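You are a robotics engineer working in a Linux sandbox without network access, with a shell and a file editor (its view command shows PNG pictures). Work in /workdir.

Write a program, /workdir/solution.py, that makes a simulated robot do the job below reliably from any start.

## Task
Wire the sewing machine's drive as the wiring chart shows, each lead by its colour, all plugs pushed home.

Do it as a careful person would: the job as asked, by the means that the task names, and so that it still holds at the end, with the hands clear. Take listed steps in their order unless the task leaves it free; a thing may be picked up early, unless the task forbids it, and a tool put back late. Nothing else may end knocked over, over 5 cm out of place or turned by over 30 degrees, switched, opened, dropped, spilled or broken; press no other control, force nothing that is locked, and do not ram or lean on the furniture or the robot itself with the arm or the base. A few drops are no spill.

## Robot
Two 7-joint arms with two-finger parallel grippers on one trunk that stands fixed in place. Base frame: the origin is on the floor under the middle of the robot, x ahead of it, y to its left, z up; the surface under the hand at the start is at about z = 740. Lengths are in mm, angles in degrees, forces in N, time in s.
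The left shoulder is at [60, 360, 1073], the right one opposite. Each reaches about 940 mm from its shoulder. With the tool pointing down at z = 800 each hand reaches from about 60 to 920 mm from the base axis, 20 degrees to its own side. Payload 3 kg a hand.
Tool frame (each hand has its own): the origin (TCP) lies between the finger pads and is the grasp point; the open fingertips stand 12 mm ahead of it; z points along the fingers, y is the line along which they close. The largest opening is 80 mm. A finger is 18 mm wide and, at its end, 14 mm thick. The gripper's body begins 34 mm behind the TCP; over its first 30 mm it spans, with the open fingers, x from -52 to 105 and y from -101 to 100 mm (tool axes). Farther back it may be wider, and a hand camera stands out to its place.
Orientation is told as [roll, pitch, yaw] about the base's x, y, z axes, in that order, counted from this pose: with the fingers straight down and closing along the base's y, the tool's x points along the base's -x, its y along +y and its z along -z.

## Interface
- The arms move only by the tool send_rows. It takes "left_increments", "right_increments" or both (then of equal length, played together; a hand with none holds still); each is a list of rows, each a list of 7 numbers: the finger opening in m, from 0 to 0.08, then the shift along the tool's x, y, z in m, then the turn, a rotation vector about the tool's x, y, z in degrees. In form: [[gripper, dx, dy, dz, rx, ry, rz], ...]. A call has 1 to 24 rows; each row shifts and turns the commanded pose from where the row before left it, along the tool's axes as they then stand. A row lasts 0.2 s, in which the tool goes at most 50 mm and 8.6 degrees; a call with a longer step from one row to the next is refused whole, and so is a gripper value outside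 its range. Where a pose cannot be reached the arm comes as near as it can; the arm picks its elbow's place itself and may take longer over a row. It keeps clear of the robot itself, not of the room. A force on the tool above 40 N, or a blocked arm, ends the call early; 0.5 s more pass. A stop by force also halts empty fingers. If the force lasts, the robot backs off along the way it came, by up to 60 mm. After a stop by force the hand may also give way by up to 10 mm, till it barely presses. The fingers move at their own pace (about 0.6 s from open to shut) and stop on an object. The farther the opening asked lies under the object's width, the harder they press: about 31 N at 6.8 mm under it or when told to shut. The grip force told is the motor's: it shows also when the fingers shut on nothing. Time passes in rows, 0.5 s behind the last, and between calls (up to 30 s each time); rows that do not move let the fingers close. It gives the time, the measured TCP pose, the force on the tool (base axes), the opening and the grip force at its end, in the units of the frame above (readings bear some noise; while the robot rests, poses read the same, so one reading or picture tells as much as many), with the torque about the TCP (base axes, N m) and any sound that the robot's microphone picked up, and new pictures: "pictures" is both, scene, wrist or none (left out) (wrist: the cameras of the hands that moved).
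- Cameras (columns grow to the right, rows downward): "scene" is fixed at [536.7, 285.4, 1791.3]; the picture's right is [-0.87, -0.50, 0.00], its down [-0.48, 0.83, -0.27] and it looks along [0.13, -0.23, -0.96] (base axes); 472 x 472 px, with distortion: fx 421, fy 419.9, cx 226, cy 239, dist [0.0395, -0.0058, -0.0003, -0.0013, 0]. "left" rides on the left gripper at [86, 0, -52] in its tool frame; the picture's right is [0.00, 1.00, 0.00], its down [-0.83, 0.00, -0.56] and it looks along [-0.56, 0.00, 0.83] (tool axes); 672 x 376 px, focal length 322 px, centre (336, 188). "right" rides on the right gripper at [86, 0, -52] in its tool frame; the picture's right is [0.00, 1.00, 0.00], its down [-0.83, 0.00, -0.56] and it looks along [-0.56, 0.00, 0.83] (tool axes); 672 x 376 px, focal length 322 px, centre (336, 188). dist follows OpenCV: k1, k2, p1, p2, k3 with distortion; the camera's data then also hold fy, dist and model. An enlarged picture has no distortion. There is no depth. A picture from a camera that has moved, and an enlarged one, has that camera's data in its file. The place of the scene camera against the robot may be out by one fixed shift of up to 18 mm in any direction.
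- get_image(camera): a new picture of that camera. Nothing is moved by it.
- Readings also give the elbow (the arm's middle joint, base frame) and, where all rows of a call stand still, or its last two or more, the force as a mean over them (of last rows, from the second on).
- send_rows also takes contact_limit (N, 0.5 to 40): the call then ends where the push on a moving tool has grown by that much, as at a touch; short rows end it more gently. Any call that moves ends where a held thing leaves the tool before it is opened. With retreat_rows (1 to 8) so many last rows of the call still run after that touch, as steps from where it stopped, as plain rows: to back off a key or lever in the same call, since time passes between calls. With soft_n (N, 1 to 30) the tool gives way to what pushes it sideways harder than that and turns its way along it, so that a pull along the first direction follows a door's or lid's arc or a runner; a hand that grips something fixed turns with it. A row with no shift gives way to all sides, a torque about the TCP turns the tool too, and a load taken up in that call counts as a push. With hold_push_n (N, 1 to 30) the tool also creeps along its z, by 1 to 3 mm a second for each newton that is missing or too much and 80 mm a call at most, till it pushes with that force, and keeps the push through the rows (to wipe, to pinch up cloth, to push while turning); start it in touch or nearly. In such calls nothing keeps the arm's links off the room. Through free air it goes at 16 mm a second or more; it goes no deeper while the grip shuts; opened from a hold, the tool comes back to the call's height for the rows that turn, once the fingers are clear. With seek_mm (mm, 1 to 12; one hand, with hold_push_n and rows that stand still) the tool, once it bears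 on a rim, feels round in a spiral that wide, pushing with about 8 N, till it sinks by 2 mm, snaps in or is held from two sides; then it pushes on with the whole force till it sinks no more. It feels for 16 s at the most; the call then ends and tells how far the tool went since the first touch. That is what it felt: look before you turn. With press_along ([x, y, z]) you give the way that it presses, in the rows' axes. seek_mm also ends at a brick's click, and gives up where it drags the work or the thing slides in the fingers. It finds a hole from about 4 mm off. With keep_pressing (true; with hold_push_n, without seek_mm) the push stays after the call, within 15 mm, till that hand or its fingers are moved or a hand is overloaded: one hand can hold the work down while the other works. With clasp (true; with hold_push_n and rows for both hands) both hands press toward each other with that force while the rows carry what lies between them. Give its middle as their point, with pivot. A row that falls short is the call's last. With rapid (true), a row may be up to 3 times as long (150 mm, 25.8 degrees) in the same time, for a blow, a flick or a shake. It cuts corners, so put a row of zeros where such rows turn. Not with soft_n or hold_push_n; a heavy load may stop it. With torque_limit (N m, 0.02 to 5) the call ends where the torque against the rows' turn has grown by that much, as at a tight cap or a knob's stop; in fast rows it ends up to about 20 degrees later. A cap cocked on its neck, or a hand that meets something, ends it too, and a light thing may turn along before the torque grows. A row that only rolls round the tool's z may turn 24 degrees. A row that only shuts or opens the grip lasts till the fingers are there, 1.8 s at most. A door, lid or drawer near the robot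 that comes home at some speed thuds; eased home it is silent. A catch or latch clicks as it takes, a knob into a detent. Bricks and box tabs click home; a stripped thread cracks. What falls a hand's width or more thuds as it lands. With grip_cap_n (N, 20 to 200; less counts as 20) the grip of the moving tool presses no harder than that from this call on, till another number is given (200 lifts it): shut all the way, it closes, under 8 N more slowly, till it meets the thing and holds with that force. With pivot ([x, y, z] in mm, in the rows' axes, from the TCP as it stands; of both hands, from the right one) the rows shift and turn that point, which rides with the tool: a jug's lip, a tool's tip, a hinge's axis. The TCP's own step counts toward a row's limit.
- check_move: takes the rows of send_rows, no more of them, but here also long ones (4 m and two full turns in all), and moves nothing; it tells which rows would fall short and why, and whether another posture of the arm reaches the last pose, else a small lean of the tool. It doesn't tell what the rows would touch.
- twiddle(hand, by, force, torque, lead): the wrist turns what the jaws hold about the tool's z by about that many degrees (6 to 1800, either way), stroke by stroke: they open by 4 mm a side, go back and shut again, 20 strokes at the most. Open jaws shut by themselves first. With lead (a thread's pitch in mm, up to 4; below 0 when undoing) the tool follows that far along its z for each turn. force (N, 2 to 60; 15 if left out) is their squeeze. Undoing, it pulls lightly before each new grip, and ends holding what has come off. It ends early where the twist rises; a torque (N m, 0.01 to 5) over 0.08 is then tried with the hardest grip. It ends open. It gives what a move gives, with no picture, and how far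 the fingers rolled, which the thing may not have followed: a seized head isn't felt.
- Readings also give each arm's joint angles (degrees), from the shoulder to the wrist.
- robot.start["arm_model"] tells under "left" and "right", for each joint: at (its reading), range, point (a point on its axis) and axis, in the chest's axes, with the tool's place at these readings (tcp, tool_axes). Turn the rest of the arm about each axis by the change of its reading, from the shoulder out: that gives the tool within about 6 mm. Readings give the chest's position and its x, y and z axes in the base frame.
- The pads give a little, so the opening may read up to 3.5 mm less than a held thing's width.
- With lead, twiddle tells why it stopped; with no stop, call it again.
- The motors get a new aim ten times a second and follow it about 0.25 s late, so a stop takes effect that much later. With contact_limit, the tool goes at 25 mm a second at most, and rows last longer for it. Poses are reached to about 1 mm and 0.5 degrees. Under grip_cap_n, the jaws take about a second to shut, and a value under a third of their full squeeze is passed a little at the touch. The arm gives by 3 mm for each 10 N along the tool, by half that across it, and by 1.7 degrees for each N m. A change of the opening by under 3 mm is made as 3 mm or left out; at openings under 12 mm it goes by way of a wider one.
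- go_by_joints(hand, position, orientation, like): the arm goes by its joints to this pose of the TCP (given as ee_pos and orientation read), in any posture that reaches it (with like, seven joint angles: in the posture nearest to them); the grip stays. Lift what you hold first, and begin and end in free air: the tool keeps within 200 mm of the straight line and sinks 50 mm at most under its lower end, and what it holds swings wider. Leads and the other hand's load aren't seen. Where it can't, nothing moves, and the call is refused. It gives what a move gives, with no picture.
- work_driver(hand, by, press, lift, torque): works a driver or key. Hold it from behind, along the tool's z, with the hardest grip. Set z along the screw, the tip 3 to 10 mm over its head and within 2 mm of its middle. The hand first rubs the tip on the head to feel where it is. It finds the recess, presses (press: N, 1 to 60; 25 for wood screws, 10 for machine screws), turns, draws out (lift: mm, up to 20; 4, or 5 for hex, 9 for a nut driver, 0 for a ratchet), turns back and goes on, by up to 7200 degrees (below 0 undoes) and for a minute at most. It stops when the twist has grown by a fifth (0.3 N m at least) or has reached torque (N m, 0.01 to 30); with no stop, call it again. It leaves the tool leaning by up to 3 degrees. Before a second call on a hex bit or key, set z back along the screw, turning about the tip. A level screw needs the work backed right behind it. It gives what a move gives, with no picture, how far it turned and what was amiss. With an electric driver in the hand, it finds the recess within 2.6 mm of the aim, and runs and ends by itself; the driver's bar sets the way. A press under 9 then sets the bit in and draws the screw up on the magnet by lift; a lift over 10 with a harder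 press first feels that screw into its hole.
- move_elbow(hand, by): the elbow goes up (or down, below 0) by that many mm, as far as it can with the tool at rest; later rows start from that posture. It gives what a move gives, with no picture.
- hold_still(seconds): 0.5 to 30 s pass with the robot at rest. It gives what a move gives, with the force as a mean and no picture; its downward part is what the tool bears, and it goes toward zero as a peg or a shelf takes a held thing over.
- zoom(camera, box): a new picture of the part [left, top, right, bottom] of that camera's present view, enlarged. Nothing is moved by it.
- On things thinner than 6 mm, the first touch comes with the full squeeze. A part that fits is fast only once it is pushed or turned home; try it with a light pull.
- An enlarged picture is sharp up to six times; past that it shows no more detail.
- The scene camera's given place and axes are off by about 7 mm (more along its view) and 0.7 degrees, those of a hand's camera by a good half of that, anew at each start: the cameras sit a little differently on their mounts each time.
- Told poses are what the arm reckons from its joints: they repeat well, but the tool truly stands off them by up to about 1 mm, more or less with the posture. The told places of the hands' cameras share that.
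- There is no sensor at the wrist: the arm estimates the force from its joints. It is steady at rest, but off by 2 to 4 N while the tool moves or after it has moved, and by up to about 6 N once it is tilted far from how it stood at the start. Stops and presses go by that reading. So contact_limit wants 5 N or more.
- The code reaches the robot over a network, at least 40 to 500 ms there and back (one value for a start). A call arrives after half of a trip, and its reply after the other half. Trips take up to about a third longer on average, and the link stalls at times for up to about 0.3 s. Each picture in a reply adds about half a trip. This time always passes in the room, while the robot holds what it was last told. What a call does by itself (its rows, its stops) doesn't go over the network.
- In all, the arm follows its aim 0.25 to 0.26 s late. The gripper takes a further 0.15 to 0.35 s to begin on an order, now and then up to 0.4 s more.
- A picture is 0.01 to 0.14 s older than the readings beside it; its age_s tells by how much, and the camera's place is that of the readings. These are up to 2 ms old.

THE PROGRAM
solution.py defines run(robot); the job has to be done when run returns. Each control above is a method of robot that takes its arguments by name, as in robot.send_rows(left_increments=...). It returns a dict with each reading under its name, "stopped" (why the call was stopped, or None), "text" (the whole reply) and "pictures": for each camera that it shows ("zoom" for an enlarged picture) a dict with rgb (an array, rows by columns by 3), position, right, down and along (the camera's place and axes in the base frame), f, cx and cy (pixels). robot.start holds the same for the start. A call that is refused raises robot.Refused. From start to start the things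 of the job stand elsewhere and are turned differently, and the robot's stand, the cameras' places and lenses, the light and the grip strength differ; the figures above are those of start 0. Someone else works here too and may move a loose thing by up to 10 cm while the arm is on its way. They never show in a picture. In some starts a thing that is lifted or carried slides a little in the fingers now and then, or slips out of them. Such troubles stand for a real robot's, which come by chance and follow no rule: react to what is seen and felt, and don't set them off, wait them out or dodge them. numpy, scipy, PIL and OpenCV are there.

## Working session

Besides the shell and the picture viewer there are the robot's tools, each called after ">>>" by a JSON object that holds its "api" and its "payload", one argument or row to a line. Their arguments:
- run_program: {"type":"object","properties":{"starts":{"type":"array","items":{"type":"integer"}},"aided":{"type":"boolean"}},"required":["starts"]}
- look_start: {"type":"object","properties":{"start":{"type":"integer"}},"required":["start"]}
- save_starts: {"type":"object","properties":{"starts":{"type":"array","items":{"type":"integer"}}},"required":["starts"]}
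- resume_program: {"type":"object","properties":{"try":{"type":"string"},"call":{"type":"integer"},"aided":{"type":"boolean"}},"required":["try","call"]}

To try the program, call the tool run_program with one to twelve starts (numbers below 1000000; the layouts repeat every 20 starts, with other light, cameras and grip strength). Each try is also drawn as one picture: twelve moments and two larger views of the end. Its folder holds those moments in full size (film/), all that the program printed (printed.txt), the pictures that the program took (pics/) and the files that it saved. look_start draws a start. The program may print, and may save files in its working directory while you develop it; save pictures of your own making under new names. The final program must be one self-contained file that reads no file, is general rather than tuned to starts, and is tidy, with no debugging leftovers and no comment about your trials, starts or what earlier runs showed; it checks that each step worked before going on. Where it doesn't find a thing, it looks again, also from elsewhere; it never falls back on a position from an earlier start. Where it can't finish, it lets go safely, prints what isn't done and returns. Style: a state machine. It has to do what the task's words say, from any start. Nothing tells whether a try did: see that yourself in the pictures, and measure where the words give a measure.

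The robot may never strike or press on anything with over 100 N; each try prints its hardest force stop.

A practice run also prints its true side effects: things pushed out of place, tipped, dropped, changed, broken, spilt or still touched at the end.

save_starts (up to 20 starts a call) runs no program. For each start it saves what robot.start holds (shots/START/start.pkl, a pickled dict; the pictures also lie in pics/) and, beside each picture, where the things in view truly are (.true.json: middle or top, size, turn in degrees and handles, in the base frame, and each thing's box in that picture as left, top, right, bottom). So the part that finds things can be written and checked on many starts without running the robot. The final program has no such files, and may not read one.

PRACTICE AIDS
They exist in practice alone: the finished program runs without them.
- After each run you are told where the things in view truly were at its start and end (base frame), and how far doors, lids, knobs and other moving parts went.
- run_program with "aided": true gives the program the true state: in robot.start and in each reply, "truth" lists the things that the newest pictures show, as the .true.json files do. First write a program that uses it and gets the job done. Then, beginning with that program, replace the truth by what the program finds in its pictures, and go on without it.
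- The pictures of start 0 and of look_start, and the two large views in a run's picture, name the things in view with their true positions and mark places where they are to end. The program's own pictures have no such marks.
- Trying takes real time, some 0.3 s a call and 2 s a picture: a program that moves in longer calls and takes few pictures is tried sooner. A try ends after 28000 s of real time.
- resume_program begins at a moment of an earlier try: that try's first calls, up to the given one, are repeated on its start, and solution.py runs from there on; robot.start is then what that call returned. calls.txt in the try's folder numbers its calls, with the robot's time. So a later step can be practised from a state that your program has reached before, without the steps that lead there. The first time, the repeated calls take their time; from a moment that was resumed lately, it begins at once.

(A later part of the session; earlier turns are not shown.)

```bash
cd /workdir; cat src/p0*.py src/p1*.py src/p2*.py
```

```text
"""Wires the sewing machine's drive: every lead from the control unit to the unit that the chart names.

Lengths are in mm, angles in degrees and forces in N, in the base frame unless told otherwise.
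"""
import itertools
import math
from collections import Counter
from contextlib import suppress
from dataclasses import dataclass, replace

import cv2
import numpy as np
from scipy.ndimage import percentile_filter
from scipy.optimize import least_squares
from scipy.spatial.transform import Rotation as Rot

# The wiring chart: each lead's colour, its kind of plug, and its sockets on the control unit and on the other unit.
CHART = {
    'yellow': ('flat', '1', 'encoder'),
    'red': ('thick', '2', 'power'),
    'green': ('flat', '3', 'treadle'),
    'black': ('thin', '4', 'lifter'),
    'blue': ('flat', '5', 'panel'),
    'white': ('thin', '6', 'lamp'),
}
SOCKET_KINDS = {name: kind for kind, *names in CHART.values() for name in names}
# The other units' sockets from the control unit outward, to its left (1) and to its right (-1).
UNIT_SOCKETS = {1: ('encoder', 'power', 'treadle'), -1: ('panel', 'lifter', 'lamp')}

TABLE = 740.0
TABLE_BOX = (np.array([-1e4, -1e4, 0]), np.array([1e4, 1e4, TABLE]))
SOCKET_HEIGHT = 34.0
X, Y, Z = np.eye(3)
FINGERS_DOWN = np.diag([-1.0, 1.0, -1.0])
CAMERA_IN_TOOL = np.array([86.0, 0.0, -52.0])


class Trouble(Exception):
    """A step could not be done."""


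def tool_axes(yaw, lean):
    """The tool's axes with the fingers leaning from straight down toward the direction yaw."""
    return Rot.from_euler('yz', [-lean, yaw], degrees=True).as_matrix() @ FINGERS_DOWN


def heading(yaw):
    return np.array([math.cos(math.radians(yaw)), math.sin(math.radians(yaw)), 0.0])


def wrap(angle):
    return (angle + 180) % 360 - 180


def grid(*ranges):
    return np.array(list(itertools.product(*ranges)), float)


def turn(axis, angle):
    """Rotation matrices about one axis, for an array of angles in radians."""
    return Rot.from_rotvec(np.multiply.outer(np.atleast_1d(angle), axis)).as_matrix()


def angle_about(axis, a, b):
    """The turn about the axis that brings a round to b."""
    return np.arctan2(np.cross(a, b) @ axis, np.sum(a * b, -1) - (a @ axis) * (b @ axis))


def two_turns(w1, w2, a, b, sign):
    """Angles (t1, t2) with turn(w1, t1) @ turn(w2, t2) @ a = b, for axes at right angles."""
    c1, c2 = b @ w1, a @ w2
    with np.errstate(invalid='ignore'):
        c3 = sign * np.sqrt(np.sum(a * a, -1) - c1 ** 2 - c2 ** 2)
    mid = c1[:, None] * w1 + c2[:, None] * w2 + c3[:, None] * np.cross(w1, w2)
    return angle_about(w1, mid, b), angle_about(w2, a, mid)


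class Arm:
    """Kinematics of one arm, from the model that the robot tells."""

    def __init__(self, start, hand):
        model, chest = start['arm_model'][hand], np.array(start['chest position'])
        self.at, self.range = np.array(model['at']), np.array(model['range'])
        self.point, self.tcp = np.array(model['point']) + chest, np.array(model['tcp']) + chest
        self.axis = np.array(model['axis'])
        self.axis /= np.linalg.norm(self.axis, axis=1)[:, None]
        self.tool = Rot.from_matrix(np.array(model['tool_axes']).T).as_matrix()

    def forward(self, q):
        """For postures q (n, 7): the TCPs, the tool axes and a point on every joint."""
        q = np.radians(np.atleast_2d(q) - self.at)
        R, t, joints = np.tile(np.eye(3), (len(q), 1, 1)), np.zeros((len(q), 3)), []
        for point, axis, angle in zip(self.point, self.axis, q.T):
            joints.append(R @ point + t)
            R = R @ turn(axis, angle)
            t = joints[-1] - R @ point
        return R @ self.tcp + t, R @ self.tool, np.stack(joints, 1)

    def postures(self, p, R):
        """A dense sample of the postures within the joint ranges that reach the pose."""
        w, shoulder, elbow, wrist = self.axis, self.point[0], self.point[3], self.point[4]
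        t7 = np.radians(np.arange(*self.range[6], 2.0) - self.at[6])
        R7 = R @ self.tool.T
        R6 = R7 @ turn(w[6], -t7)
        reach = p + R7 @ (self.point[6] - self.tcp) + R6 @ (wrist - self.point[6]) - shoulder
        upper, fore = (v - w[3] * (v @ w[3]) for v in (shoulder - elbow, wrist - elbow))
        cos = (upper @ upper + fore @ fore - np.sum(reach ** 2, 1)) / (2 * np.linalg.norm(upper) * np.linalg.norm(fore))
        ok = np.abs(cos) < 1
        t7, R6, reach = t7[ok], R6[ok], reach[ok]
        if not ok.any():
            return np.zeros((0, 7))
        bend = angle_about(w[3], fore, upper)
        t4 = bend - np.sign(bend) * np.arccos(cos[ok])
        back = turn(w[3], -t4) @ (shoulder - elbow) + elbow - wrist
        found = []
        for wrist_side in (1, -1):
            t5, t6 = np.nan_to_num(two_turns(w[4], w[5], -np.einsum('nji,nj->ni', R6, reach), back, wrist_side), nan=9.0)
            R3 = R6 @ (turn(w[3], t4) @ turn(w[4], t5) @ turn(w[5], t6)).transpose(0, 2, 1)
            for shoulder_side in (1, -1):
                t1, t2 = np.nan_to_num(two_turns(w[0], w[1], np.tile(w[2], (len(R3), 1)), R3 @ w[2], shoulder_side))
                t3 = angle_about(w[2], w[1], (turn(w[0], t1) @ turn(w[1], t2)).transpose(0, 2, 1) @ R3 @ w[1])
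                found.append(np.degrees([t1, t2, t3, t4, t5, t6, t7]).T[t5 != 9.0] + self.at)
        middle = self.range.mean(1)
        q = (np.vstack(found) - middle + 180) % 360 - 180 + middle
        return q[np.all((q > self.range[:, 0]) & (q < self.range[:, 1]), 1)]


@dataclass
class View:
    """A picture with its camera; the columns of axes are the picture's right, down and along."""
    rgb: np.ndarray
    place: np.ndarray
    axes: np.ndarray
    focal: float
    centre: np.ndarray

    def project(self, points):
        local = (points - self.place) @ self.axes
        return self.centre + self.focal * local[..., :2] / np.maximum(local[..., 2:], 1.0)

    def sample(self, image, points):
        """The image's values at a two-dimensional array of points; nan outside the picture."""
        return sample(image, self.project(points))

    def remounted(self, mount):
        """The same picture with its camera shifted and turned in its own axes."""
        return replace(self, place=self.place + self.axes @ mount[:3],
                       axes=self.axes @ Rot.from_rotvec(mount[3:], degrees=True).as_matrix())


def sample(image, pixels):
    return cv2.remap(image, pixels.astype(np.float32), None, cv2.INTER_LINEAR, borderValue=(np.nan,) * 4)


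def hand_outline(opening):
    """Points on the hand's fingers, body, rear box and camera, in the tool's axes."""
    finger = np.vstack([grid([-9, 9], opening / 2 + np.array([0, 0.5, 1]) * thickness, [z])
                        for z, thickness in ((12, 15), (0, 17), (-12, 21), (-24, 26))])
    return np.vstack([
        finger, finger * [1, -1, 1],
        grid([-13, 0, 13], np.linspace(-101, 101, 13), [-34]),
        grid([-22, 22], np.linspace(-101, 101, 13), [-46]),
        grid([-32, 32], np.linspace(-101, 101, 5), [-100]),
        grid([-52], [-17, 17], [-45, -88]),
        grid([91], [-22, -11, 0, 11, 22], [-47]),
        grid([108], [-22, -11, 0, 11, 22], [-70])])


def clearance(points, boxes):
    """How far points stand outside the nearest of some boxes, each given by two corners."""
    return np.min([np.maximum(low - points, points - high).max(-1) for low, high in boxes], 0)


# The force that bends the arm back by a millimetre as it pushes toward the units.
STIFFNESS = 3.3


class Hand:
    """One arm with its gripper and its camera."""

    def __init__(self, robot, name):
        self.robot, self.name = robot, name
        self.side = 1 if name == 'left' else -1
        self.arm = Arm(robot.start, name)
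        self.opening = 80.0
        self.mount = np.zeros(6)
        self.bench = None
        self.heard = set()
        self.read(robot.start)
        self.rest = self.force

    def read(self, reply, aim=None):
        """Takes the readings of a reply and tells whether the hand got to its aim, from which further rows count."""
        self.tcp = np.array(reply[self.name + '_ee_pos'])
        self.axes = Rot.from_euler('xyz', reply[self.name + '_orientation'], degrees=True).as_matrix() @ FINGERS_DOWN
        self.joints = np.array(reply[self.name + '_joint angles'])
        self.width, self.force = reply[self.name + '_grip_width'], np.array(reply[self.name + '_ft_force'])
        self.stopped = reply['stopped'] or ''
        self.heard |= set(reply['text'].partition('heard:')[2].partition('\n')[0].replace(',', ' ').split())
        miss = np.inf if aim is None or self.stopped else np.linalg.norm(aim[0] - self.tcp)
        self.aim = aim if miss < 14 else (self.tcp, self.axes)
        return miss < 2.5

    def rows(self, point, axes, step):
        """The arguments for a straight move from the present aim."""
        start, first = self.aim
        spin = Rot.from_matrix(first.T @ axes).as_rotvec(degrees=True)
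        count = min(24, math.ceil(max(np.linalg.norm(point - start) / step, np.linalg.norm(spin) / 6, 1)))
        on_the_way = first @ Rot.from_rotvec(np.outer(np.arange(count) / count, spin), degrees=True).as_matrix()
        rows = [[self.opening / 1000, *((point - start) @ now / count / 1000), *(spin / count)] for now in on_the_way]
        return {self.name + '_increments': np.array(rows).tolist()}

    def line(self, point, axes=None, step=30.0, **options):
        """Goes straight to a pose near by, and tells whether it got there."""
        axes = self.aim[1] if axes is None else axes
        return self.read(self.robot.send_rows(**self.rows(point, axes, step), **options), (point, axes))

    def shift(self, by, **options):
        return self.line(self.aim[0] + by, **options)

    def grip(self, opening):
        self.opening = opening
        self.shift(np.zeros(3))

    def shut(self, width):
        """Shuts the fingers slowly down to the width of what they should meet, and then with all their force."""
        self.opening = 0
        for _ in range(4):
            rows = [[opening / 1000, 0, 0, 0, 0, 0, 0] for opening in [*np.arange(self.width - 4, width - 4, -4.0).tolist(), 0]]
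            self.read(self.robot.send_rows(**{self.name + '_increments': rows}), self.aim)
            if 'left the tool' not in self.stopped:
                break
        if self.stopped:
            raise Trouble(f'the {self.name} fingers were stopped as they shut')

    def feel(self, point, axes=None):
        """Goes slowly to a pose where nothing should be in the way, and no cord should hold the hand back."""
        axes = self.aim[1] if axes is None else axes
        if 'fall short' in self.robot.check_move(**self.rows(point, axes, 20))['text']:
            self.shift(max(0, TABLE + 60 - self.tcp[2]) * Z, step=5, contact_limit=10)
            self.travel(np.maximum(point, [-np.inf, -np.inf, TABLE + 60]), axes, slack=35)
        for step, limit in (20, 10), (3, 7):
            if self.line(point, axes, step, contact_limit=limit):
                return
            self.aim = self.tcp, self.axes
        raise Trouble(f'the {self.name} hand is held up at {np.round(self.tcp)}')

    def push(self, force, speed):
        """Goes toward the units until the push has grown by a force, and eases off there."""
        self.line(np.r_[self.aim[0][0] + 24 * speed, self.tcp[1:]], step=speed, contact_limit=force)

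    def press(self, force, farthest):
        """Presses toward the units until a snap is heard, giving way sideways, and wiggling once the force is reached."""
        wiggles = [Z, -Z, -Z, Z, Y, -Y, -Y, Y]
        for _ in range(24):
            load = self.force - self.rest
            if 'snap' in self.heard or self.tcp[0] > farthest or not wiggles:
                break
            ahead = np.clip((force + load[0]) / STIFFNESS, -1, 2.5)
            self.shift(ahead * X + (np.clip(load / 6, -1, 1) * (Y + Z) if ahead > 0.6 else 1.2 * wiggles.pop(0)))
            if self.stopped:
                return
        self.shift(min(0, (self.force - self.rest)[0] + 5) / STIFFNESS * X)

    def seek(self, force):
        """Feels round for a hole in the units' faces and presses into it."""
        still = {self.name + '_increments': [[self.opening / 1000, 0, 0, 0, 0, 0, 0]] * 6}
        self.read(self.robot.send_rows(**still, hold_push_n=force, press_along=(X @ self.aim[1]).tolist(), seek_mm=4))
        if not self.stopped:
            self.push(2, speed=0.4)

    def look(self):
        shot = self.robot.get_image(camera=self.name)['pictures'][self.name]
        axes = Rot.from_matrix(np.array([shot['right'], shot['down'], shot['along']]).T).as_matrix()
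        view = View(shot['rgb'], np.array(shot['position']), axes, shot['f'], np.array([shot['cx'], shot['cy']]))
        return view.remounted(self.mount)

    def strain(self, q):
        """How awkward postures are: near joint limits, with the elbow low or inward, or twisted."""
        margin = np.minimum(q - self.arm.range[:, 0], self.arm.range[:, 1] - q)
        elbow = self.arm.forward(q)[2][:, 3]
        return (np.sum(3 * np.exp(-margin / 4), 1) + (np.maximum(0, 1250 - elbow[:, 2]) / 120) ** 2
                + (np.maximum(0, 170 - self.side * elbow[:, 1]) / 80) ** 2
                + np.abs(q[:, 4]) / 120 + 5 * (np.abs(q[:, 2]) > 115))

    def ease(self, point, axes):
        """The strain of the best posture for a pose."""
        options = self.arm.postures(point, axes)
        return self.strain(options).min() if len(options) else np.inf

    def route(self, first, last, slack, arch=0.0, depth=2):
        """Postures that lead on to the last one with the TCP within slack of a straight or arched way."""
        share = np.linspace(0, 1, 13)[:, None]
        tcp, axes, _ = self.arm.forward(first + share * (last - first))
        straight = tcp[0] + share * (tcp[-1] - tcp[0])
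        if depth and (arch or np.linalg.norm(tcp - straight, axis=1).max() > slack):
            options = self.arm.postures(straight[6] + arch * (Z - X / 2), axes[6])
            if len(options):
                via = options[np.argmin(self.strain(options) + np.linalg.norm(options - (first + last) / 2, axis=1) / 15)]
                return self.route(first, via, slack, 0, depth - 1) + self.route(via, last, slack, 0, depth - 1)
        return [last]

    def is_clear(self, way, reach):
        """Whether the hand and the wrist stay clear on a way, and the TCP and the camera within reach of straight lines."""
        q = np.vstack([np.linspace(a, b, 20) for a, b in zip(way, way[1:])])
        tcp, axes, joints = self.arm.forward(q)
        outline = tcp[:, None] + hand_outline(self.opening) @ axes.transpose(0, 2, 1)
        obstacles = self.bench.obstacles() if self.bench else [TABLE_BOX]
        room = np.minimum(clearance(outline, obstacles).min(1), clearance(joints[:, 3:], obstacles[:4]).min(1) - 70)
        ends = np.stack([tcp, tcp + axes @ CAMERA_IN_TOOL], 1)
        stray = np.linalg.norm(ends[:, None] - np.linspace(ends[0], ends[-1], 30), axis=3).min(1).max()
        low_enough = tcp[:, 2].min() > min(tcp[0, 2], tcp[-1, 2], TABLE + 100) - 12
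        return room.min() > min(20, room[0] - 3, room[-1] - 3) and stray < reach and low_enough

    def ways(self, point, axes, slack, onward):
        """Clear ways to a pose, as lists of postures, the best first."""
        goals = self.arm.postures(point, axes)
        later = self.arm.postures(onward, axes) if onward is not None else []
        if not len(goals):
            return
        cost = self.strain(goals) + np.linalg.norm(goals - self.joints, axis=1) / 200
        if len(later):
            cost += np.min(self.strain(later) + np.linalg.norm(goals[:, None] - later, axis=2) / 15, 1)
        distinct = []
        for index in np.argsort(cost):
            if all(np.linalg.norm(goals[index] - goals[other]) > 40 for other in distinct):
                distinct.append(index)
        for index, arch in sorted(itertools.product(distinct[:12], (0, 40, 100)), key=lambda c: cost[c[0]] + c[1] / 80):
            way = self.route(self.joints, goals[index], slack, arch)
            if self.is_clear([self.joints] + way, 2 * slack + 1.2 * arch):
                yield way

    def hop(self, point, axes, posture):
        angles = Rot.from_matrix(axes @ FINGERS_DOWN).as_euler('xyz', degrees=True)
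        reply = self.robot.go_by_joints(hand=self.name, position=point.tolist(), orientation=angles.tolist(),
                                        like=posture.tolist())
        return self.read(reply, (point, axes))

    def travel(self, point, axes, slack=70.0, onward=None):
        """Goes through free air to a pose, in a posture that leaves room to move on from there, or to a given point."""
        for attempt in range(4):
            way = next(itertools.islice(self.ways(point, axes, slack, onward), attempt, None), None)
            if way is None:
                break
            tcps, frames, _ = self.arm.forward(np.array(way))
            tcps[-1], frames[-1] = point, axes
            try:
                if all(self.hop(*stage) for stage in zip(tcps, frames, way)):
                    return
            except self.robot.Refused:
                continue
            if self.stopped:
                break
        raise Trouble(f'the {self.name} hand has no free way to {np.round(point)}')

    def aim_camera(self, place, yaw, lean):
        axes = tool_axes(yaw, lean)
        self.travel(place - axes @ CAMERA_IN_TOOL, axes)

    def park(self):
        self.travel(np.array([350.0, 480.0 * self.side, TABLE + 340]), FINGERS_DOWN)
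```

```bash
cd /workdir; cat src/p3*.py src/p4*.py
```

```text
def beside(image, outlines, gap, count=1):
    """The image's values just inside and just outside a batch of outlines that run clockwise in the picture."""
    along = np.diff(outlines, axis=1)[:, :, None]
    inward = along[..., ::-1] * [-1, 1] / (np.linalg.norm(along, axis=-1, keepdims=True) + 1e-9)
    on = outlines[:, :-1, None] + along * ((np.arange(count) + 0.5) / count)[:, None]
    return [sample(image, (on + side * gap * inward).reshape(len(outlines), -1, 2)) for side in (1, -1)]


def climb(score, start, steps, rounds=5):
    """The parameters near start with the highest score, by ever finer grids; score takes a batch."""
    best, steps = np.array(start, float), np.array(steps, float)
    around = grid(*[range(-2, 3)] * len(best))
    for _ in range(rounds):
        scores = score(best + around * steps)
        best = best + around[np.argmax(scores)] * steps
        steps *= 0.5
    return best, scores.max()


def log_picture(view, blur=0.7):
    return np.log(cv2.GaussianBlur(view.rgb.astype(np.float32), (0, 0), blur) + 12)


# The outline of a dark finger pad at the full opening, in the axes of a camera that sits as it should.
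PAD = np.array([[51, 55.1, 97.4], [51, 40.0, 87.0], [51, 38.8, 84.9], [51, 30.4, 98.7], [40, 30.3, 97.9],
                [40, 33.6, 100.3], [40, 34.6, 98.9], [40, 37.0, 102.9], [40, 41.3, 104.7], [40, 45.8, 101.8]])


def camera_shift(view):
    """How far the camera sits off its told place, in its own axes, from where it sees the open fingers."""
    grey = log_picture(view).mean(2)

    def score(shifts, gap):
        pads = [view.place + (pad - shifts[:, None]) @ view.axes.T for pad in (PAD * [-1, 1, 1], PAD[::-1])]
        sides = [beside(grey, view.project(pad), gap, 5) for pad in pads]
        return np.mean([np.clip(np.nan_to_num(outer - inner), -0.2, 0.8) for inner, outer in sides], (0, 2))

    shifts = grid(np.arange(-10, 10.1, 1), np.arange(-10, 10.1, 1), np.arange(-16, 16.1, 2))
    return climb(lambda batch: score(batch, 1.0), shifts[np.argmax(score(shifts, 3.0))], [0.5, 0.5, 1.0])


def ring(width, height, square):
    """A closed outline across the x axis: a rectangle or an ellipse."""
    angles = np.radians(np.arange(0, 361, 45))
    across = np.stack([np.cos(angles), np.sin(angles)], 1)
    across = np.round(across) if square else across * 1.05
    return np.column_stack([np.zeros(len(angles)), across * [width / 2, height / 2]])


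HOLES = {'flat': ring(13, 9.5, True), 'thick': ring(10.6, 10.6, False), 'thin': ring(6.6, 6.6, False)}
CONTROL_PITCH = 39.0


def hole_score(view, grey, kind, centres):
    """How much darker it is inside a socket's outline than on its rim or outside, all the way round."""
    outlines = view.project(centres[:, None] + HOLES[kind])
    inner, outer = beside(grey, outlines, 1.6, 2)
    rim = beside(grey, outlines, 0.0, 2)[0]
    contrast = np.clip(np.nan_to_num(np.maximum(rim, outer) - inner), -0.5, 1.2)
    return contrast.mean(1) - contrast.std(1)


def find_control_unit(view):
    """The middle of the control unit's six sockets, and how well they match."""
    grey, steps = log_picture(view).mean(2), 30
    ys = np.arange(-450, 450, CONTROL_PITCH / steps)
    best = (None, -np.inf)
    for x in np.arange(view.place[0] + 120, view.place[0] + 560, 2.0):
        line = np.column_stack([np.full(len(ys), x), ys, np.full(len(ys), TABLE + SOCKET_HEIGHT)])
        scores = {kind: hole_score(view, grey, kind, line) for kind in HOLES}
        match = np.mean([np.roll(scores[SOCKET_KINDS[str(index + 1)]], index * steps) for index in range(6)], 0)
        if match.max() > best[1]:
            best = (line[np.argmax(match)] - 2.5 * CONTROL_PITCH * Y, match.max())
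    return best


def sight_holes(view, face):
    """The sockets that a picture shows on the plane of the units' faces: (y, kind, pixel) for each."""
    grey, kinds = log_picture(view).mean(2), list(HOLES)
    reach = 0.93 * np.linalg.norm([face - view.place[0], view.place[2] - TABLE - SOCKET_HEIGHT])
    centres = grid([face], view.place[1] + np.arange(-reach, reach, 0.7),
                   TABLE + SOCKET_HEIGHT + np.arange(-6, 6.1, 0.75))
    scores = np.array([hole_score(view, grey, kind, centres) for kind in kinds])
    found = []
    while scores.max() > 0.18:
        index, place = np.unravel_index(np.argmax(scores), scores.shape)
        kind, near = kinds[index], centres[place]
        off, _ = climb(lambda batch: hole_score(view, grey, kind, near + batch @ [Y, Z]), [0, 0], [0.3, 0.3], 3)
        if abs(near[1] - view.place[1]) < reach - 8:
            found.append((near[1] + off[0], kind, view.project(near + off @ [Y, Z])))
        scores[:, np.abs(centres[:, 1] - near[1]) < 20] = 0
    return found


def name_sockets(sightings, middle, side):
    """Rough y of the sockets by name: the control unit's by number, the others by their order and shape."""
    ys = {str(number): middle[1] + (3.5 - number) * CONTROL_PITCH for number in range(1, 7)}
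    reached = 3 * CONTROL_PITCH
    for name in UNIT_SOCKETS[side]:
        beyond = [side * (y - middle[1]) for y, kind, _ in sightings if kind == SOCKET_KINDS[name]]
        beyond = [distance for distance in beyond if reached + 30 < distance < reached + 135]
        if not beyond:
            raise Trouble(f'the socket {name} is not seen')
        reached = np.median([distance for distance in beyond if distance < min(beyond) + 15])
        ys[name] = middle[1] + side * reached
    return ys


def locate_sockets(wide, close, shift, middle, side):
    """The sockets' places by name and the camera's mount, fitted together to a wide and some close pictures."""
    mount = np.r_[shift, 0, 0, 0]
    views = [wide] + close
    sightings = [sight_holes(view.remounted(mount), middle[0]) for view in views]
    ys = name_sockets(sum(sightings[1:], []), middle, side)
    seen = [(view, index, pixel) for view, holes in zip(views, sightings) for y, _, pixel in holes
            for index, rough in enumerate(ys.values()) if abs(y - rough) < 12]
    pads = PAD.mean(0) * [0, 1, 1]
    start = np.r_[mount, middle[0], middle[2], list(ys.values())]

    def misfit(x):
        errors = [(x[:3] + Rot.from_rotvec(x[3:6], degrees=True).apply(pads - shift) - pads) * 2, x[3:6], (x - start)[8:] / 100]
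        for view, index, pixel in seen:
            socket, true = np.array([x[6], x[8 + index], x[7]]), view.remounted(x[:6])
            errors.append((true.project(socket) - pixel) * ((socket - true.place) @ true.axes[:, 2]) / true.focal)
        return np.concatenate(errors)

    fit = least_squares(misfit, start, loss='soft_l1', f_scale=0.4)
    if len(seen) < 12 or np.percentile(np.abs(fit.fun), 90) > 1.0:
        raise Trouble('the pictures of the sockets disagree')
    return {name: np.array([fit.x[6], y, fit.x[7]]) for name, y in zip(ys, fit.x[8:])}, fit.x[:6]


# A plug's own axes: the origin in the middle of its body, x toward its metal tip, z up.
BODY_SIZES = {'flat': (17.0, 14.0), 'thick': (18.0, 18.0), 'thin': (13.0, 13.0)}
TIP_LENGTHS = {'flat': 12.0, 'thick': 12.0, 'thin': 9.0}
BODY_END = 14.0
SLEEVE_END = -25.0
HUES = {'red': (1.0, -0.5, -0.5), 'yellow': (0.7, 0.4, -1.0), 'green': (-0.7, 0.8, -0.1), 'blue': (-0.8, -0.15, 1.0)}


@dataclass
class Plug:
    """A plug as it lies on the table, or as it stands out of a socket."""
    colour: str
    x: float
    y: float
    yaw: float
    match: float = 0.0
    seated: bool = False

    @property
    def kind(self):
        return CHART[self.colour][0]

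    @property
    def width(self):
        return BODY_SIZES[self.kind][0]

    @property
    def pose(self):
        return np.array([self.x, self.y, self.yaw])

    @property
    def middle(self):
        return np.array([self.x, self.y, TABLE + (SOCKET_HEIGHT if self.seated else BODY_SIZES[self.kind][1] / 2)])

    def body(self, inset=0.0):
        """Points round both ends of the body, in the plug's axes."""
        width, height = BODY_SIZES[self.kind]
        end = ring(width - 2 * inset, height - 2 * inset, self.kind == 'flat')
        return np.vstack([end + (BODY_END - inset) * X, end - (BODY_END - inset) * X])

    def placed(self, points, poses=None):
        """Points of the plug's axes in the base frame, for its own pose or for a batch of (x, y, yaw)."""
        if poses is None:
            return self.placed(points, self.pose[None])[0]
        origins = np.column_stack([poses[:, :2], np.full(len(poses), self.middle[2])])
        return origins[:, None] + points @ turn(Z, np.radians(poses[:, 2])).transpose(0, 2, 1)

    def distance(self, points):
        """How far points lie outside the plug, seen from above."""
        offset = points[..., :2] - self.middle[:2]
        along, aside = offset @ heading(self.yaw)[:2], np.abs(offset @ heading(self.yaw + 90)[:2])
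        half = self.width / 2 - (0 if self.kind == 'flat' else 0.7)
        parts = (-BODY_END, BODY_END, half), (0, BODY_END + TIP_LENGTHS[self.kind], half - 3), (SLEEVE_END, 0, 3.5)
        gaps = [np.maximum(np.maximum(back - along, along - front), aside - side) for back, front, side in parts]
        return np.min(gaps, 0).astype(np.float32)

    def contour(self, view):
        """The points of the body that make its outline in a picture, clockwise and closed."""
        points = self.body()
        hull = cv2.convexHull(view.project(self.placed(points)).astype(np.float32), returnPoints=False)[:, 0]
        return points[np.r_[hull, hull[0]]]


def ramp(value, low, high):
    return np.clip((value - low) / (high - low), 0, 1)


def table_grid(low, high, step, height):
    xs, ys = np.meshgrid(np.arange(low[0], high[0], step), np.arange(low[1], high[1], step), indexing='ij')
    return np.dstack([xs, ys, np.full_like(xs, height)])


def colour_maps(view, area):
    """For each lead's colour, how much every pixel has of it, judged against the bare table round it."""
    picture = log_picture(view, 0.6)
    bare = view.sample(picture, table_grid(*area, 3.0, TABLE)).reshape(-1, 3)
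    picture -= np.nanmedian(bare, 0)
    light = picture.mean(2)
    tint = picture - light[..., None]
    strength = np.linalg.norm(tint, axis=2)
    maps = {'all': picture}
    for colour, hue in HUES.items():
        hue = np.array(hue, np.float32) - np.mean(hue, dtype=np.float32)
        agreement = tint @ hue / np.linalg.norm(hue) / (strength + 1e-6)
        maps[colour] = ramp(agreement, 0.80, 0.90) * ramp(strength, 0.12, 0.36)
    grey = 1 - ramp(strength, 0.14, 0.28)
    small = cv2.resize(light, None, fx=0.2, fy=0.2, interpolation=cv2.INTER_AREA)
    around = np.maximum(cv2.resize(percentile_filter(small, 72, 21), light.shape[::-1]), -0.25)
    maps['black'] = grey * ramp(around - light, 0.35, 0.70)
    maps['white'] = grey * ramp(light - around, 0.02, 0.18)
    return maps


def along_contour(view, image, plug, poses, gap):
    """An image's values inside and outside a plug's outline for a batch of poses, and each sample's share of it."""
    outlines = view.project(plug.placed(plug.contour(view), poses))
    shares = np.repeat(np.linalg.norm(np.diff(outlines[0], axis=0), axis=1), 4)
    return *beside(image, outlines, gap, 4), shares / shares.sum()


def plug_score(view, maps, plug, poses):
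    """How well poses of a plug fit a picture: a body of its colour, and a black sleeve and a cord behind it."""
    def at(name, points):
        return np.nan_to_num(view.sample(maps[name], plug.placed(np.array(points, float), poses))).mean(1)

    own, half = plug.colour, plug.width / 2
    scale = view.focal / np.linalg.norm(plug.middle - view.place)
    inner, outer, shares = along_contour(view, maps[own], plug, poses, 2.0 * scale)
    if own == 'white':
        inner = np.fmax(inner, along_contour(view, maps[own], plug, poses, 4.5 * scale)[0])
    edge = np.nan_to_num(inner - outer) @ shares
    filled = at(own, grid([-8, -4, 0, 5, 10], [-half / 2, 0, half / 2], [3]))
    sleeve = at('black', [[-21, 0, 0], [-22.5, 0, 0], [-19, 0, 1]])
    cord = np.max([at(own, [[-29, aside, -2], [-32, aside * 1.3, -2]]) for aside in (-2, 0, 2)], 0)
    cord -= at(own, grid([-28, -31], [-8, 8], [0]))
    tip = 1 - at(own if own != 'white' else 'black', grid([21, 24, 27], [0], [1]))
    return edge * (0.15 + 0.35 * filled + 0.25 * sleeve + 0.15 * cord + 0.1 * tip)


def edge_score(view, picture, plug, poses):
    """How sharply the picture changes across a plug's outline."""
    inner, outer, shares = along_contour(view, picture, plug, poses, 0.9)
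    return np.tanh(np.linalg.norm(np.nan_to_num(inner - outer), axis=-1) / 0.5) @ shares


def fit_plug(view, maps, plug, steps=(1.5, 1.5, 5.0)):
    """The pose near a guess at which a plug fits best, first by its colours, then by its edges too."""
    pose = plug.pose
    for sharp in (0, 1):
        pose, _ = climb(lambda poses: plug_score(view, maps, plug, poses) + sharp * edge_score(view, maps['all'], plug, poses),
                        pose, np.array(steps) / (1 + 2 * sharp), 3)
        plug = Plug(plug.colour, pose[0], pose[1], wrap(pose[2]))
    return replace(plug, match=plug_score(view, maps, plug, pose[None])[0])


def find_plugs(view, maps, area, colour):
    """The plugs of one colour that lie on an area of the table, the clearest first."""
    points = table_grid(*area, 1.0, TABLE + 8)
    disc = cv2.getStructuringElement(cv2.MORPH_ELLIPSE, (13, 13)).astype(np.float32)
    solid = cv2.filter2D(np.nan_to_num(view.sample(maps[colour], points)), -1, disc / disc.sum())
    solid += cv2.GaussianBlur(solid, (0, 0), 6) - 1.5 * cv2.blur(solid, (71, 71))
    found = []
    for _ in range(8):
        row, column = np.unravel_index(np.argmax(solid), solid.shape)
        if solid[row, column] < 0.5:
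            break
        cv2.circle(solid, (column, row), 14, 0, -1)
        x, y, _ = points[row, column]
        tries = []
        for yaw in range(-180, 180, 20):
            poses = grid(x + np.arange(-6, 7, 2), y + np.arange(-6, 7, 2), [yaw - 5, yaw + 5])
            scores = plug_score(view, maps, Plug(colour, x, y, yaw), poses)
            tries.append(Plug(colour, *poses[np.argmax(scores)], scores.max()))
        found.append(fit_plug(view, maps, max(tries, key=lambda plug: plug.match)))
    plugs = []
    for plug in sorted(found, key=lambda plug: -plug.match):
        if plug.match > 0.25 and all(np.linalg.norm(plug.middle - other.middle) > 13 for other in plugs):
            plugs.append(plug)
    return plugs


def fit_seated(view, maps, colour, socket):
    """The plug that best fits a picture as standing straight out of a socket, home or not."""
    plug = Plug(colour, socket[0] - BODY_END, socket[1], 0.0, seated=True)
    poses = plug.pose + grid(np.arange(-12, 4.1, 0.5), np.arange(-2, 2.1), [-6, 0, 6])
    matches = plug_score(view, maps, plug, poses)
    best = np.argmax(matches + edge_score(view, maps['all'], plug, poses))
    return Plug(colour, *poses[best], matches[best], True)
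```

```bash
cd /workdir; cat src/p5*.py
```

```text
LEAN = 30.0
HOLD_BACK = 9.0
CORD_REACH = 400.0
# At this distance from the units the hand has room to take a plug however it lies.
FAR_ENOUGH = 105.0


def grasp_height(lean):
    """The TCP's height at which the fingertips just clear the table."""
    return TABLE + 0.5 + 12 * np.cos(np.radians(lean)) + 9 * np.sin(np.radians(lean))


def moved(poses, ahead, aside=0.0):
    """Poses (x, y, yaw) shifted along and across their own headings."""
    x, y, yaw = poses.T
    cos, sin = np.cos(np.radians(yaw)), np.sin(np.radians(yaw))
    return np.column_stack([x + ahead * cos - aside * sin, y + ahead * sin + aside * cos, yaw])


@dataclass
class Grasp:
    """A way to take a plug. A hold from 'behind' suits its socket; one on its 'body' or 'cord' serves to move it.

    The fingers come down askew to the plug by skew. If a neighbour or a cord lies at their place, they come down
    run_in short of it, or beyond it if that is below 0, and push the thing away as they run along the plug.
    """
    plug: Plug
    hold: str
    x: float
    y: float
    yaw: float
    lean: float
    opening: float
    skew: float
    run_in: float
    cost: float

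    def pose(self, back=0.0):
        return np.array([self.x, self.y, grasp_height(self.lean)]) - back * heading(self.yaw), tool_axes(self.yaw, self.lean)


def slack_loop(first, second):
    """Points along the loop in which a lead comes to lie between two sockets."""
    share = np.linspace(-1, 1, 60)[:, None]
    depth = 240 - np.linalg.norm(second - first) ** 2 / 1100
    return (first + second) / 2 + share * (second - first) / 2 - (40 + depth * (1 - share ** 2)) * X


class Bench:
    """The table in front of the row of units, and the plugs that stand out of their sockets."""

    def __init__(self, middle):
        self.face, self.middle = middle[0], middle[1]
        self.area = np.array([[self.face - 288, self.middle - 428], [self.face - 8, self.middle + 445]])
        self.seated = {}
        self.failed = []

    def obstacles(self):
        """Boxes round the table, the units, the wall, the things to the left and the seated plugs."""
        return [TABLE_BOX,
                (np.array([self.face, -1e4, 0]), np.array([1e4, 1e4, TABLE + 180])),
                (np.array([self.face + 190, -1e4, 0]), np.array([1e4, 1e4, 1e4])),
                (np.array([self.face - 300, self.middle + 475, 0]), np.array([1e4, 1e4, TABLE + 240])),
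                *[(socket - [45, 9, 100], socket + [0, 9, 8]) for socket in self.seated.values()]]

    def room(self, poses, lean, opening):
        """How far the hand stays from the obstacles when it is down at poses (x, y, yaw)."""
        axes = Rot.from_euler('yz', np.column_stack([-lean, poses[:, 2]]), degrees=True).as_matrix() @ FINGERS_DOWN
        outlines = hand_outline(0) + opening[:, None, None] * (hand_outline(1) - hand_outline(0))
        points = np.column_stack([poses[:, :2], grasp_height(lean)])[:, None] + outlines @ axes.transpose(0, 2, 1)
        return clearance(points.astype(np.float32), self.obstacles()[1:]).min(1)


class Clutter:
    """What lies round one plug, as maps of the table with one cell for a millimetre."""

    def __init__(self, bench, view, maps, plugs, plug):
        self.bench, self.plug, self.corner = bench, plug, plug.middle[:2] - 300
        self.neighbours = [other for other in plugs if other is not plug]
        self.reserved = []
        self.cells = table_grid(self.corner, self.corner + 600, 1.0, TABLE + 6)
        self.own, self.others = self.distances([plug]), self.distances(self.neighbours)
        seen = {colour: np.nan_to_num(view.sample(maps[colour], self.cells)) for colour in CHART}
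        self.cord = self.trace_cord(seen[plug.colour])
        drawn = np.ones(self.own.shape, np.uint8)
        cv2.polylines(drawn, [np.round(self.cord[:, 1::-1] - self.corner[::-1]).astype(np.int32)], False, 0)
        self.off_cord = cv2.distanceTransform(drawn, cv2.DIST_L2, 3) - 2.5
        seen[plug.colour] *= self.off_cord > 2
        for each in plugs:
            outline = np.zeros(view.rgb.shape[:2], np.float32)
            cv2.fillPoly(outline, [np.round(view.project(each.placed(each.contour(view)))).astype(np.int32)], 1)
            outline = np.nan_to_num(view.sample(cv2.dilate(outline, np.ones((7, 7))), self.cells))
            for colour in {each.colour, 'black', 'white'}:
                seen[colour] *= (1 - outline) * (each.distance(self.cells) > 3)
        self.cords = ramp(np.max(list(seen.values()), 0), 0.5, 0.9).astype(np.float32)

    def distances(self, plugs):
        return np.min([np.full(self.cells.shape[:2], 100, np.float32)] + [plug.distance(self.cells) for plug in plugs], 0)

    def under(self, chart, poses, ahead, aside):
        """A map's values at points given ahead of and aside from poses (x, y, yaw); each has one row for a pose."""
        cos, sin = np.cos(np.radians(poses[:, 2:3])), np.sin(np.radians(poses[:, 2:3]))
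        cells = np.dstack([poses[:, 1:2] + ahead * sin + aside * cos, poses[:, 0:1] + ahead * cos - aside * sin])
        return np.nan_to_num(sample(chart, cells - self.corner[::-1]))

    def finger_room(self, chart, poses, opening):
        """The least value of a map of distances under the open fingers."""
        ahead, out, side = grid(np.linspace(-10, 12, 9), [0, 4, 9, 14.5], [-1, 1]).T
        return self.under(chart, poses, ahead, side * (opening[:, None] / 2 + out)).min(1)

    def snag(self, poses, opening):
        """The cost of other cords under the fingers at poses (x, y, yaw), and of those caught between them."""
        ahead, out, side = grid(np.linspace(-6, 8, 6), np.linspace(1, 15, 6), [-1, 1]).T
        below = self.under(self.cords, poses, ahead, side * (opening[:, None] / 2 + out)).mean(1)
        ahead, across = grid(np.linspace(-10, 12, 7), np.linspace(-0.5, 0.5, 21)).T
        between = self.under(self.cords, poses, ahead, opening[:, None] * across).mean(1) * opening * 22
        return 3 * ramp(below, 0.01, 0.15) + 9 * ramp(between, 6, 45)

    def hindrance(self, poses, lean, opening, cost):
        """Adds the cost of bringing the hand down at poses (x, y, yaw); infinite where it would meet a hard thing."""
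        finger_room = self.finger_room(self.others, poses, opening)
        ahead, out, side = grid(np.linspace(-10, 12, 7), np.linspace(0, 0.5, 5), [-1, 1]).T
        between = self.under(self.others, poses, ahead, side * opening[:, None] * out).min(1)
        ahead, aside = grid(np.linspace(-125, -97, 6), np.linspace(-23, 23, 9)).T
        camera_room = np.where(lean > 26, self.under(self.others, poses, ahead, aside).min(1), 100)
        cost = cost + self.snag(poses, opening) + 3 * ramp(finger_room, 4, 0.5) ** 2 + 1.5 * ramp(camera_room, 8, 1)
        cost[(finger_room < 0.7) | (between < 0.5) | (camera_room < 1)] = np.inf
        for grasp in self.bench.failed:
            near = np.hypot(*(poses[:, :2] - grasp.pose(grasp.run_in)[0][:2]).T) < 10
            cost += 4 * (near & (np.abs(wrap(poses[:, 2] - grasp.yaw)) < 20))
        return self.cramped(poses, lean, opening, cost)

    def cramped(self, poses, lean, opening, cost):
        """Adds the cost of coming close to the units or to seated plugs."""
        left = cost < np.inf
        if left.any():
            room = self.bench.room(poses[left], lean[left], opening[left])
            cost[left] += np.where(room > 3, 2 * ramp(room, 10, 3), np.inf)
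        return cost

    def ranked(self, hold, held, options, cost, own):
        """The grasps at held poses with options (ahead, aside, skew, lean, opening, run_in), the best first."""
        ahead, aside, skew, lean, opening, run_in = options.T
        poses = moved(held + np.outer(skew, Z), ahead, aside)
        own_room = self.finger_room(own, poses, opening)
        cost = np.where(own_room > 0.7, cost + 3 * ramp(own_room, 4, 0.5) ** 2 + opening / 60 + np.abs(aside) / 8, np.inf)
        cost = self.hindrance(moved(poses, -run_in), lean, opening, cost)
        runs = run_in != 0
        if runs.any():
            pushed = 3 * ramp(self.finger_room(self.others, poses[runs], opening[runs]), 2, -6)
            swept = self.snag(poses[runs], opening[runs]) * np.where(run_in[runs] > 0, 0.5, 0.2)
            cost[runs] = self.cramped(poses[runs], lean[runs], opening[runs], cost[runs] + pushed + swept)
        return [Grasp(self.plug, hold, *poses[index], lean[index], opening[index], skew[index], run_in[index], cost[index])
                for index in np.argsort(cost)[:200] if cost[index] < np.inf]

    def trace_cord(self, colour_map):
        """Poses along the plug's cord from its sleeve on, each heading toward the plug."""
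        poses = [moved(self.plug.pose[None], SLEEVE_END)[0]]
        bends = np.arange(-40, 41, 5)
        while len(poses) < 20:
            tries = poses[-1] + np.outer(bends, Z)
            scores = self.under(colour_map, tries, -np.arange(2.0, 17), np.zeros(15)).mean(1) - np.abs(bends) / 300
            if scores.max() < 0.2:
                break
            poses.append(moved(tries[[np.argmax(scores)]], -8.0)[0])
        return np.array(poses)

    def grasps(self, hold):
        """The ways to take the plug with one kind of hold, the best first."""
        plug = self.plug
        if hold == 'behind':
            leans, snug = [LEAN] if plug.colour == 'blue' else [LEAN, 26], plug.width + np.array([6, 8, 12])
            options = np.vstack([
                grid([0], np.arange(-3, 3.1, 0.5), [-7.5, 0, 7.5], leans, snug, [0, 22, 34, -24, -46]),
                grid([0, 1], np.arange(-8, 9, 2), np.arange(-45, 46, 7.5), leans, plug.width + np.arange(10, 40, 4), [0])])
            cost = options[:, 0] * 0.7 + np.abs(options[:, 2]) / 18 + (LEAN - options[:, 3]) / 2 + np.abs(options[:, 5]) / 14
            options[:, 0] = (options[:, 2] / (17 + 15 * options[:, 0])) ** 2 - HOLD_BACK
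            return self.ranked(hold, plug.pose, options, cost, self.own)
        if hold == 'body':
            options = grid([-8, -4, 0], [-4, 0, 4], np.arange(-180, 180, 7.5), [10, LEAN], np.arange(24, 67, 6), [0])
            cost = 2 + (wrap(2 * options[:, 2]) / 70) ** 2 + np.abs(options[:, 0] + 2) / 8 + (np.abs(options[:, 2]) > 90)
            return self.ranked(hold, plug.pose, options, cost, self.own)
        skews = np.arange(-180, 180, 15)
        options = grid(range(len(self.cord)), [-3], [0], skews[np.abs(wrap(2 * skews)) < 121], [10, LEAN], [18, 26, 36, 48], [0])
        cost = 8 + options[:, 0] / 4 + (wrap(2 * options[:, 3]) / 70) ** 2
        return self.ranked(hold, self.cord[options[:, 0].astype(int)], options[:, 1:], cost, np.minimum(self.own, self.off_cord))

    def spots(self, grasp, squared, anchors):
        """Where the hand may lay the held plug down so that it can be taken from behind, the best first.

        If the plug is squared, the fingers have turned it into line as they shut.
        """
        plug, bench = self.plug, self.bench
        laid = grid(bench.face - np.arange(90, 230, 9), plug.y + np.arange(-120, 121, 15), plug.yaw + np.arange(-105, 106, 15))
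        shift, swing = laid[:, :2] - plug.middle[:2], laid[:, 2] - plug.yaw
        sprung = laid - (laid - plug.pose) * [0.15, 0.15, 0.8]
        ahead, aside = grid(np.linspace(-30, 26, 15), [-8, 0, 8]).T
        taken = np.minimum(self.others, self.distances(self.reserved) - 10)
        plug_room = np.minimum(*(self.under(taken, poses, ahead, aside).min(1) for poses in (laid, sprung)))
        cost = 8 * self.under(self.cords, laid, ahead, aside).mean(1) + 6 * ramp(plug_room, 18, 6)
        cost += np.hypot(*shift.T) / 40 + np.abs(shift @ heading(plug.yaw)[:2]) / 50 + np.abs(swing) / 30
        cost += 4 * ramp(np.hypot(*shift.T), 25, 12)
        for other in self.neighbours:
            if other.colour == plug.colour and np.linalg.norm(other.middle - plug.middle) < 90:
                across = heading(plug.yaw + 90)[:2]
                cost += 6 * ((laid[:, :2] - other.middle[:2]) @ across * ((plug.middle - other.middle)[:2] @ across) < 0)
        held_yaw = plug.yaw + squared * wrap(2 * grasp.skew) / 2
        offset = grasp.pose()[0] - plug.middle
        hands = moved(laid, offset @ heading(held_yaw), offset @ heading(held_yaw + 90)) + (grasp.yaw - held_yaw) * Z
        inside = np.all((hands[:, :2] > bench.area[0] + [15, 60]) & (hands[:, :2] < bench.area[1] - [0, 100]), 1)
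        for anchor in anchors:
            inside &= np.hypot(*(laid[:, :2] - anchor[:2]).T) < CORD_REACH
        cost[(plug_room < 3) | ~inside] = np.inf
        each = np.ones(len(laid))
        cost = self.hindrance(hands, grasp.lean * each, (plug.width + 9) * each, cost)
        cost = np.min([self.hindrance(moved(sprung + skew * Z, -HOLD_BACK), LEAN * each, (plug.width + 10) * each, cost + abs(skew) / 40)
                       for skew in (-35, 0, 35)], 0)
        return [replace(grasp, x=hands[index, 0], y=hands[index, 1], yaw=hands[index, 2], run_in=0, cost=cost[index])
                for index in np.argsort(cost)[:40] if cost[index] < np.inf]
```

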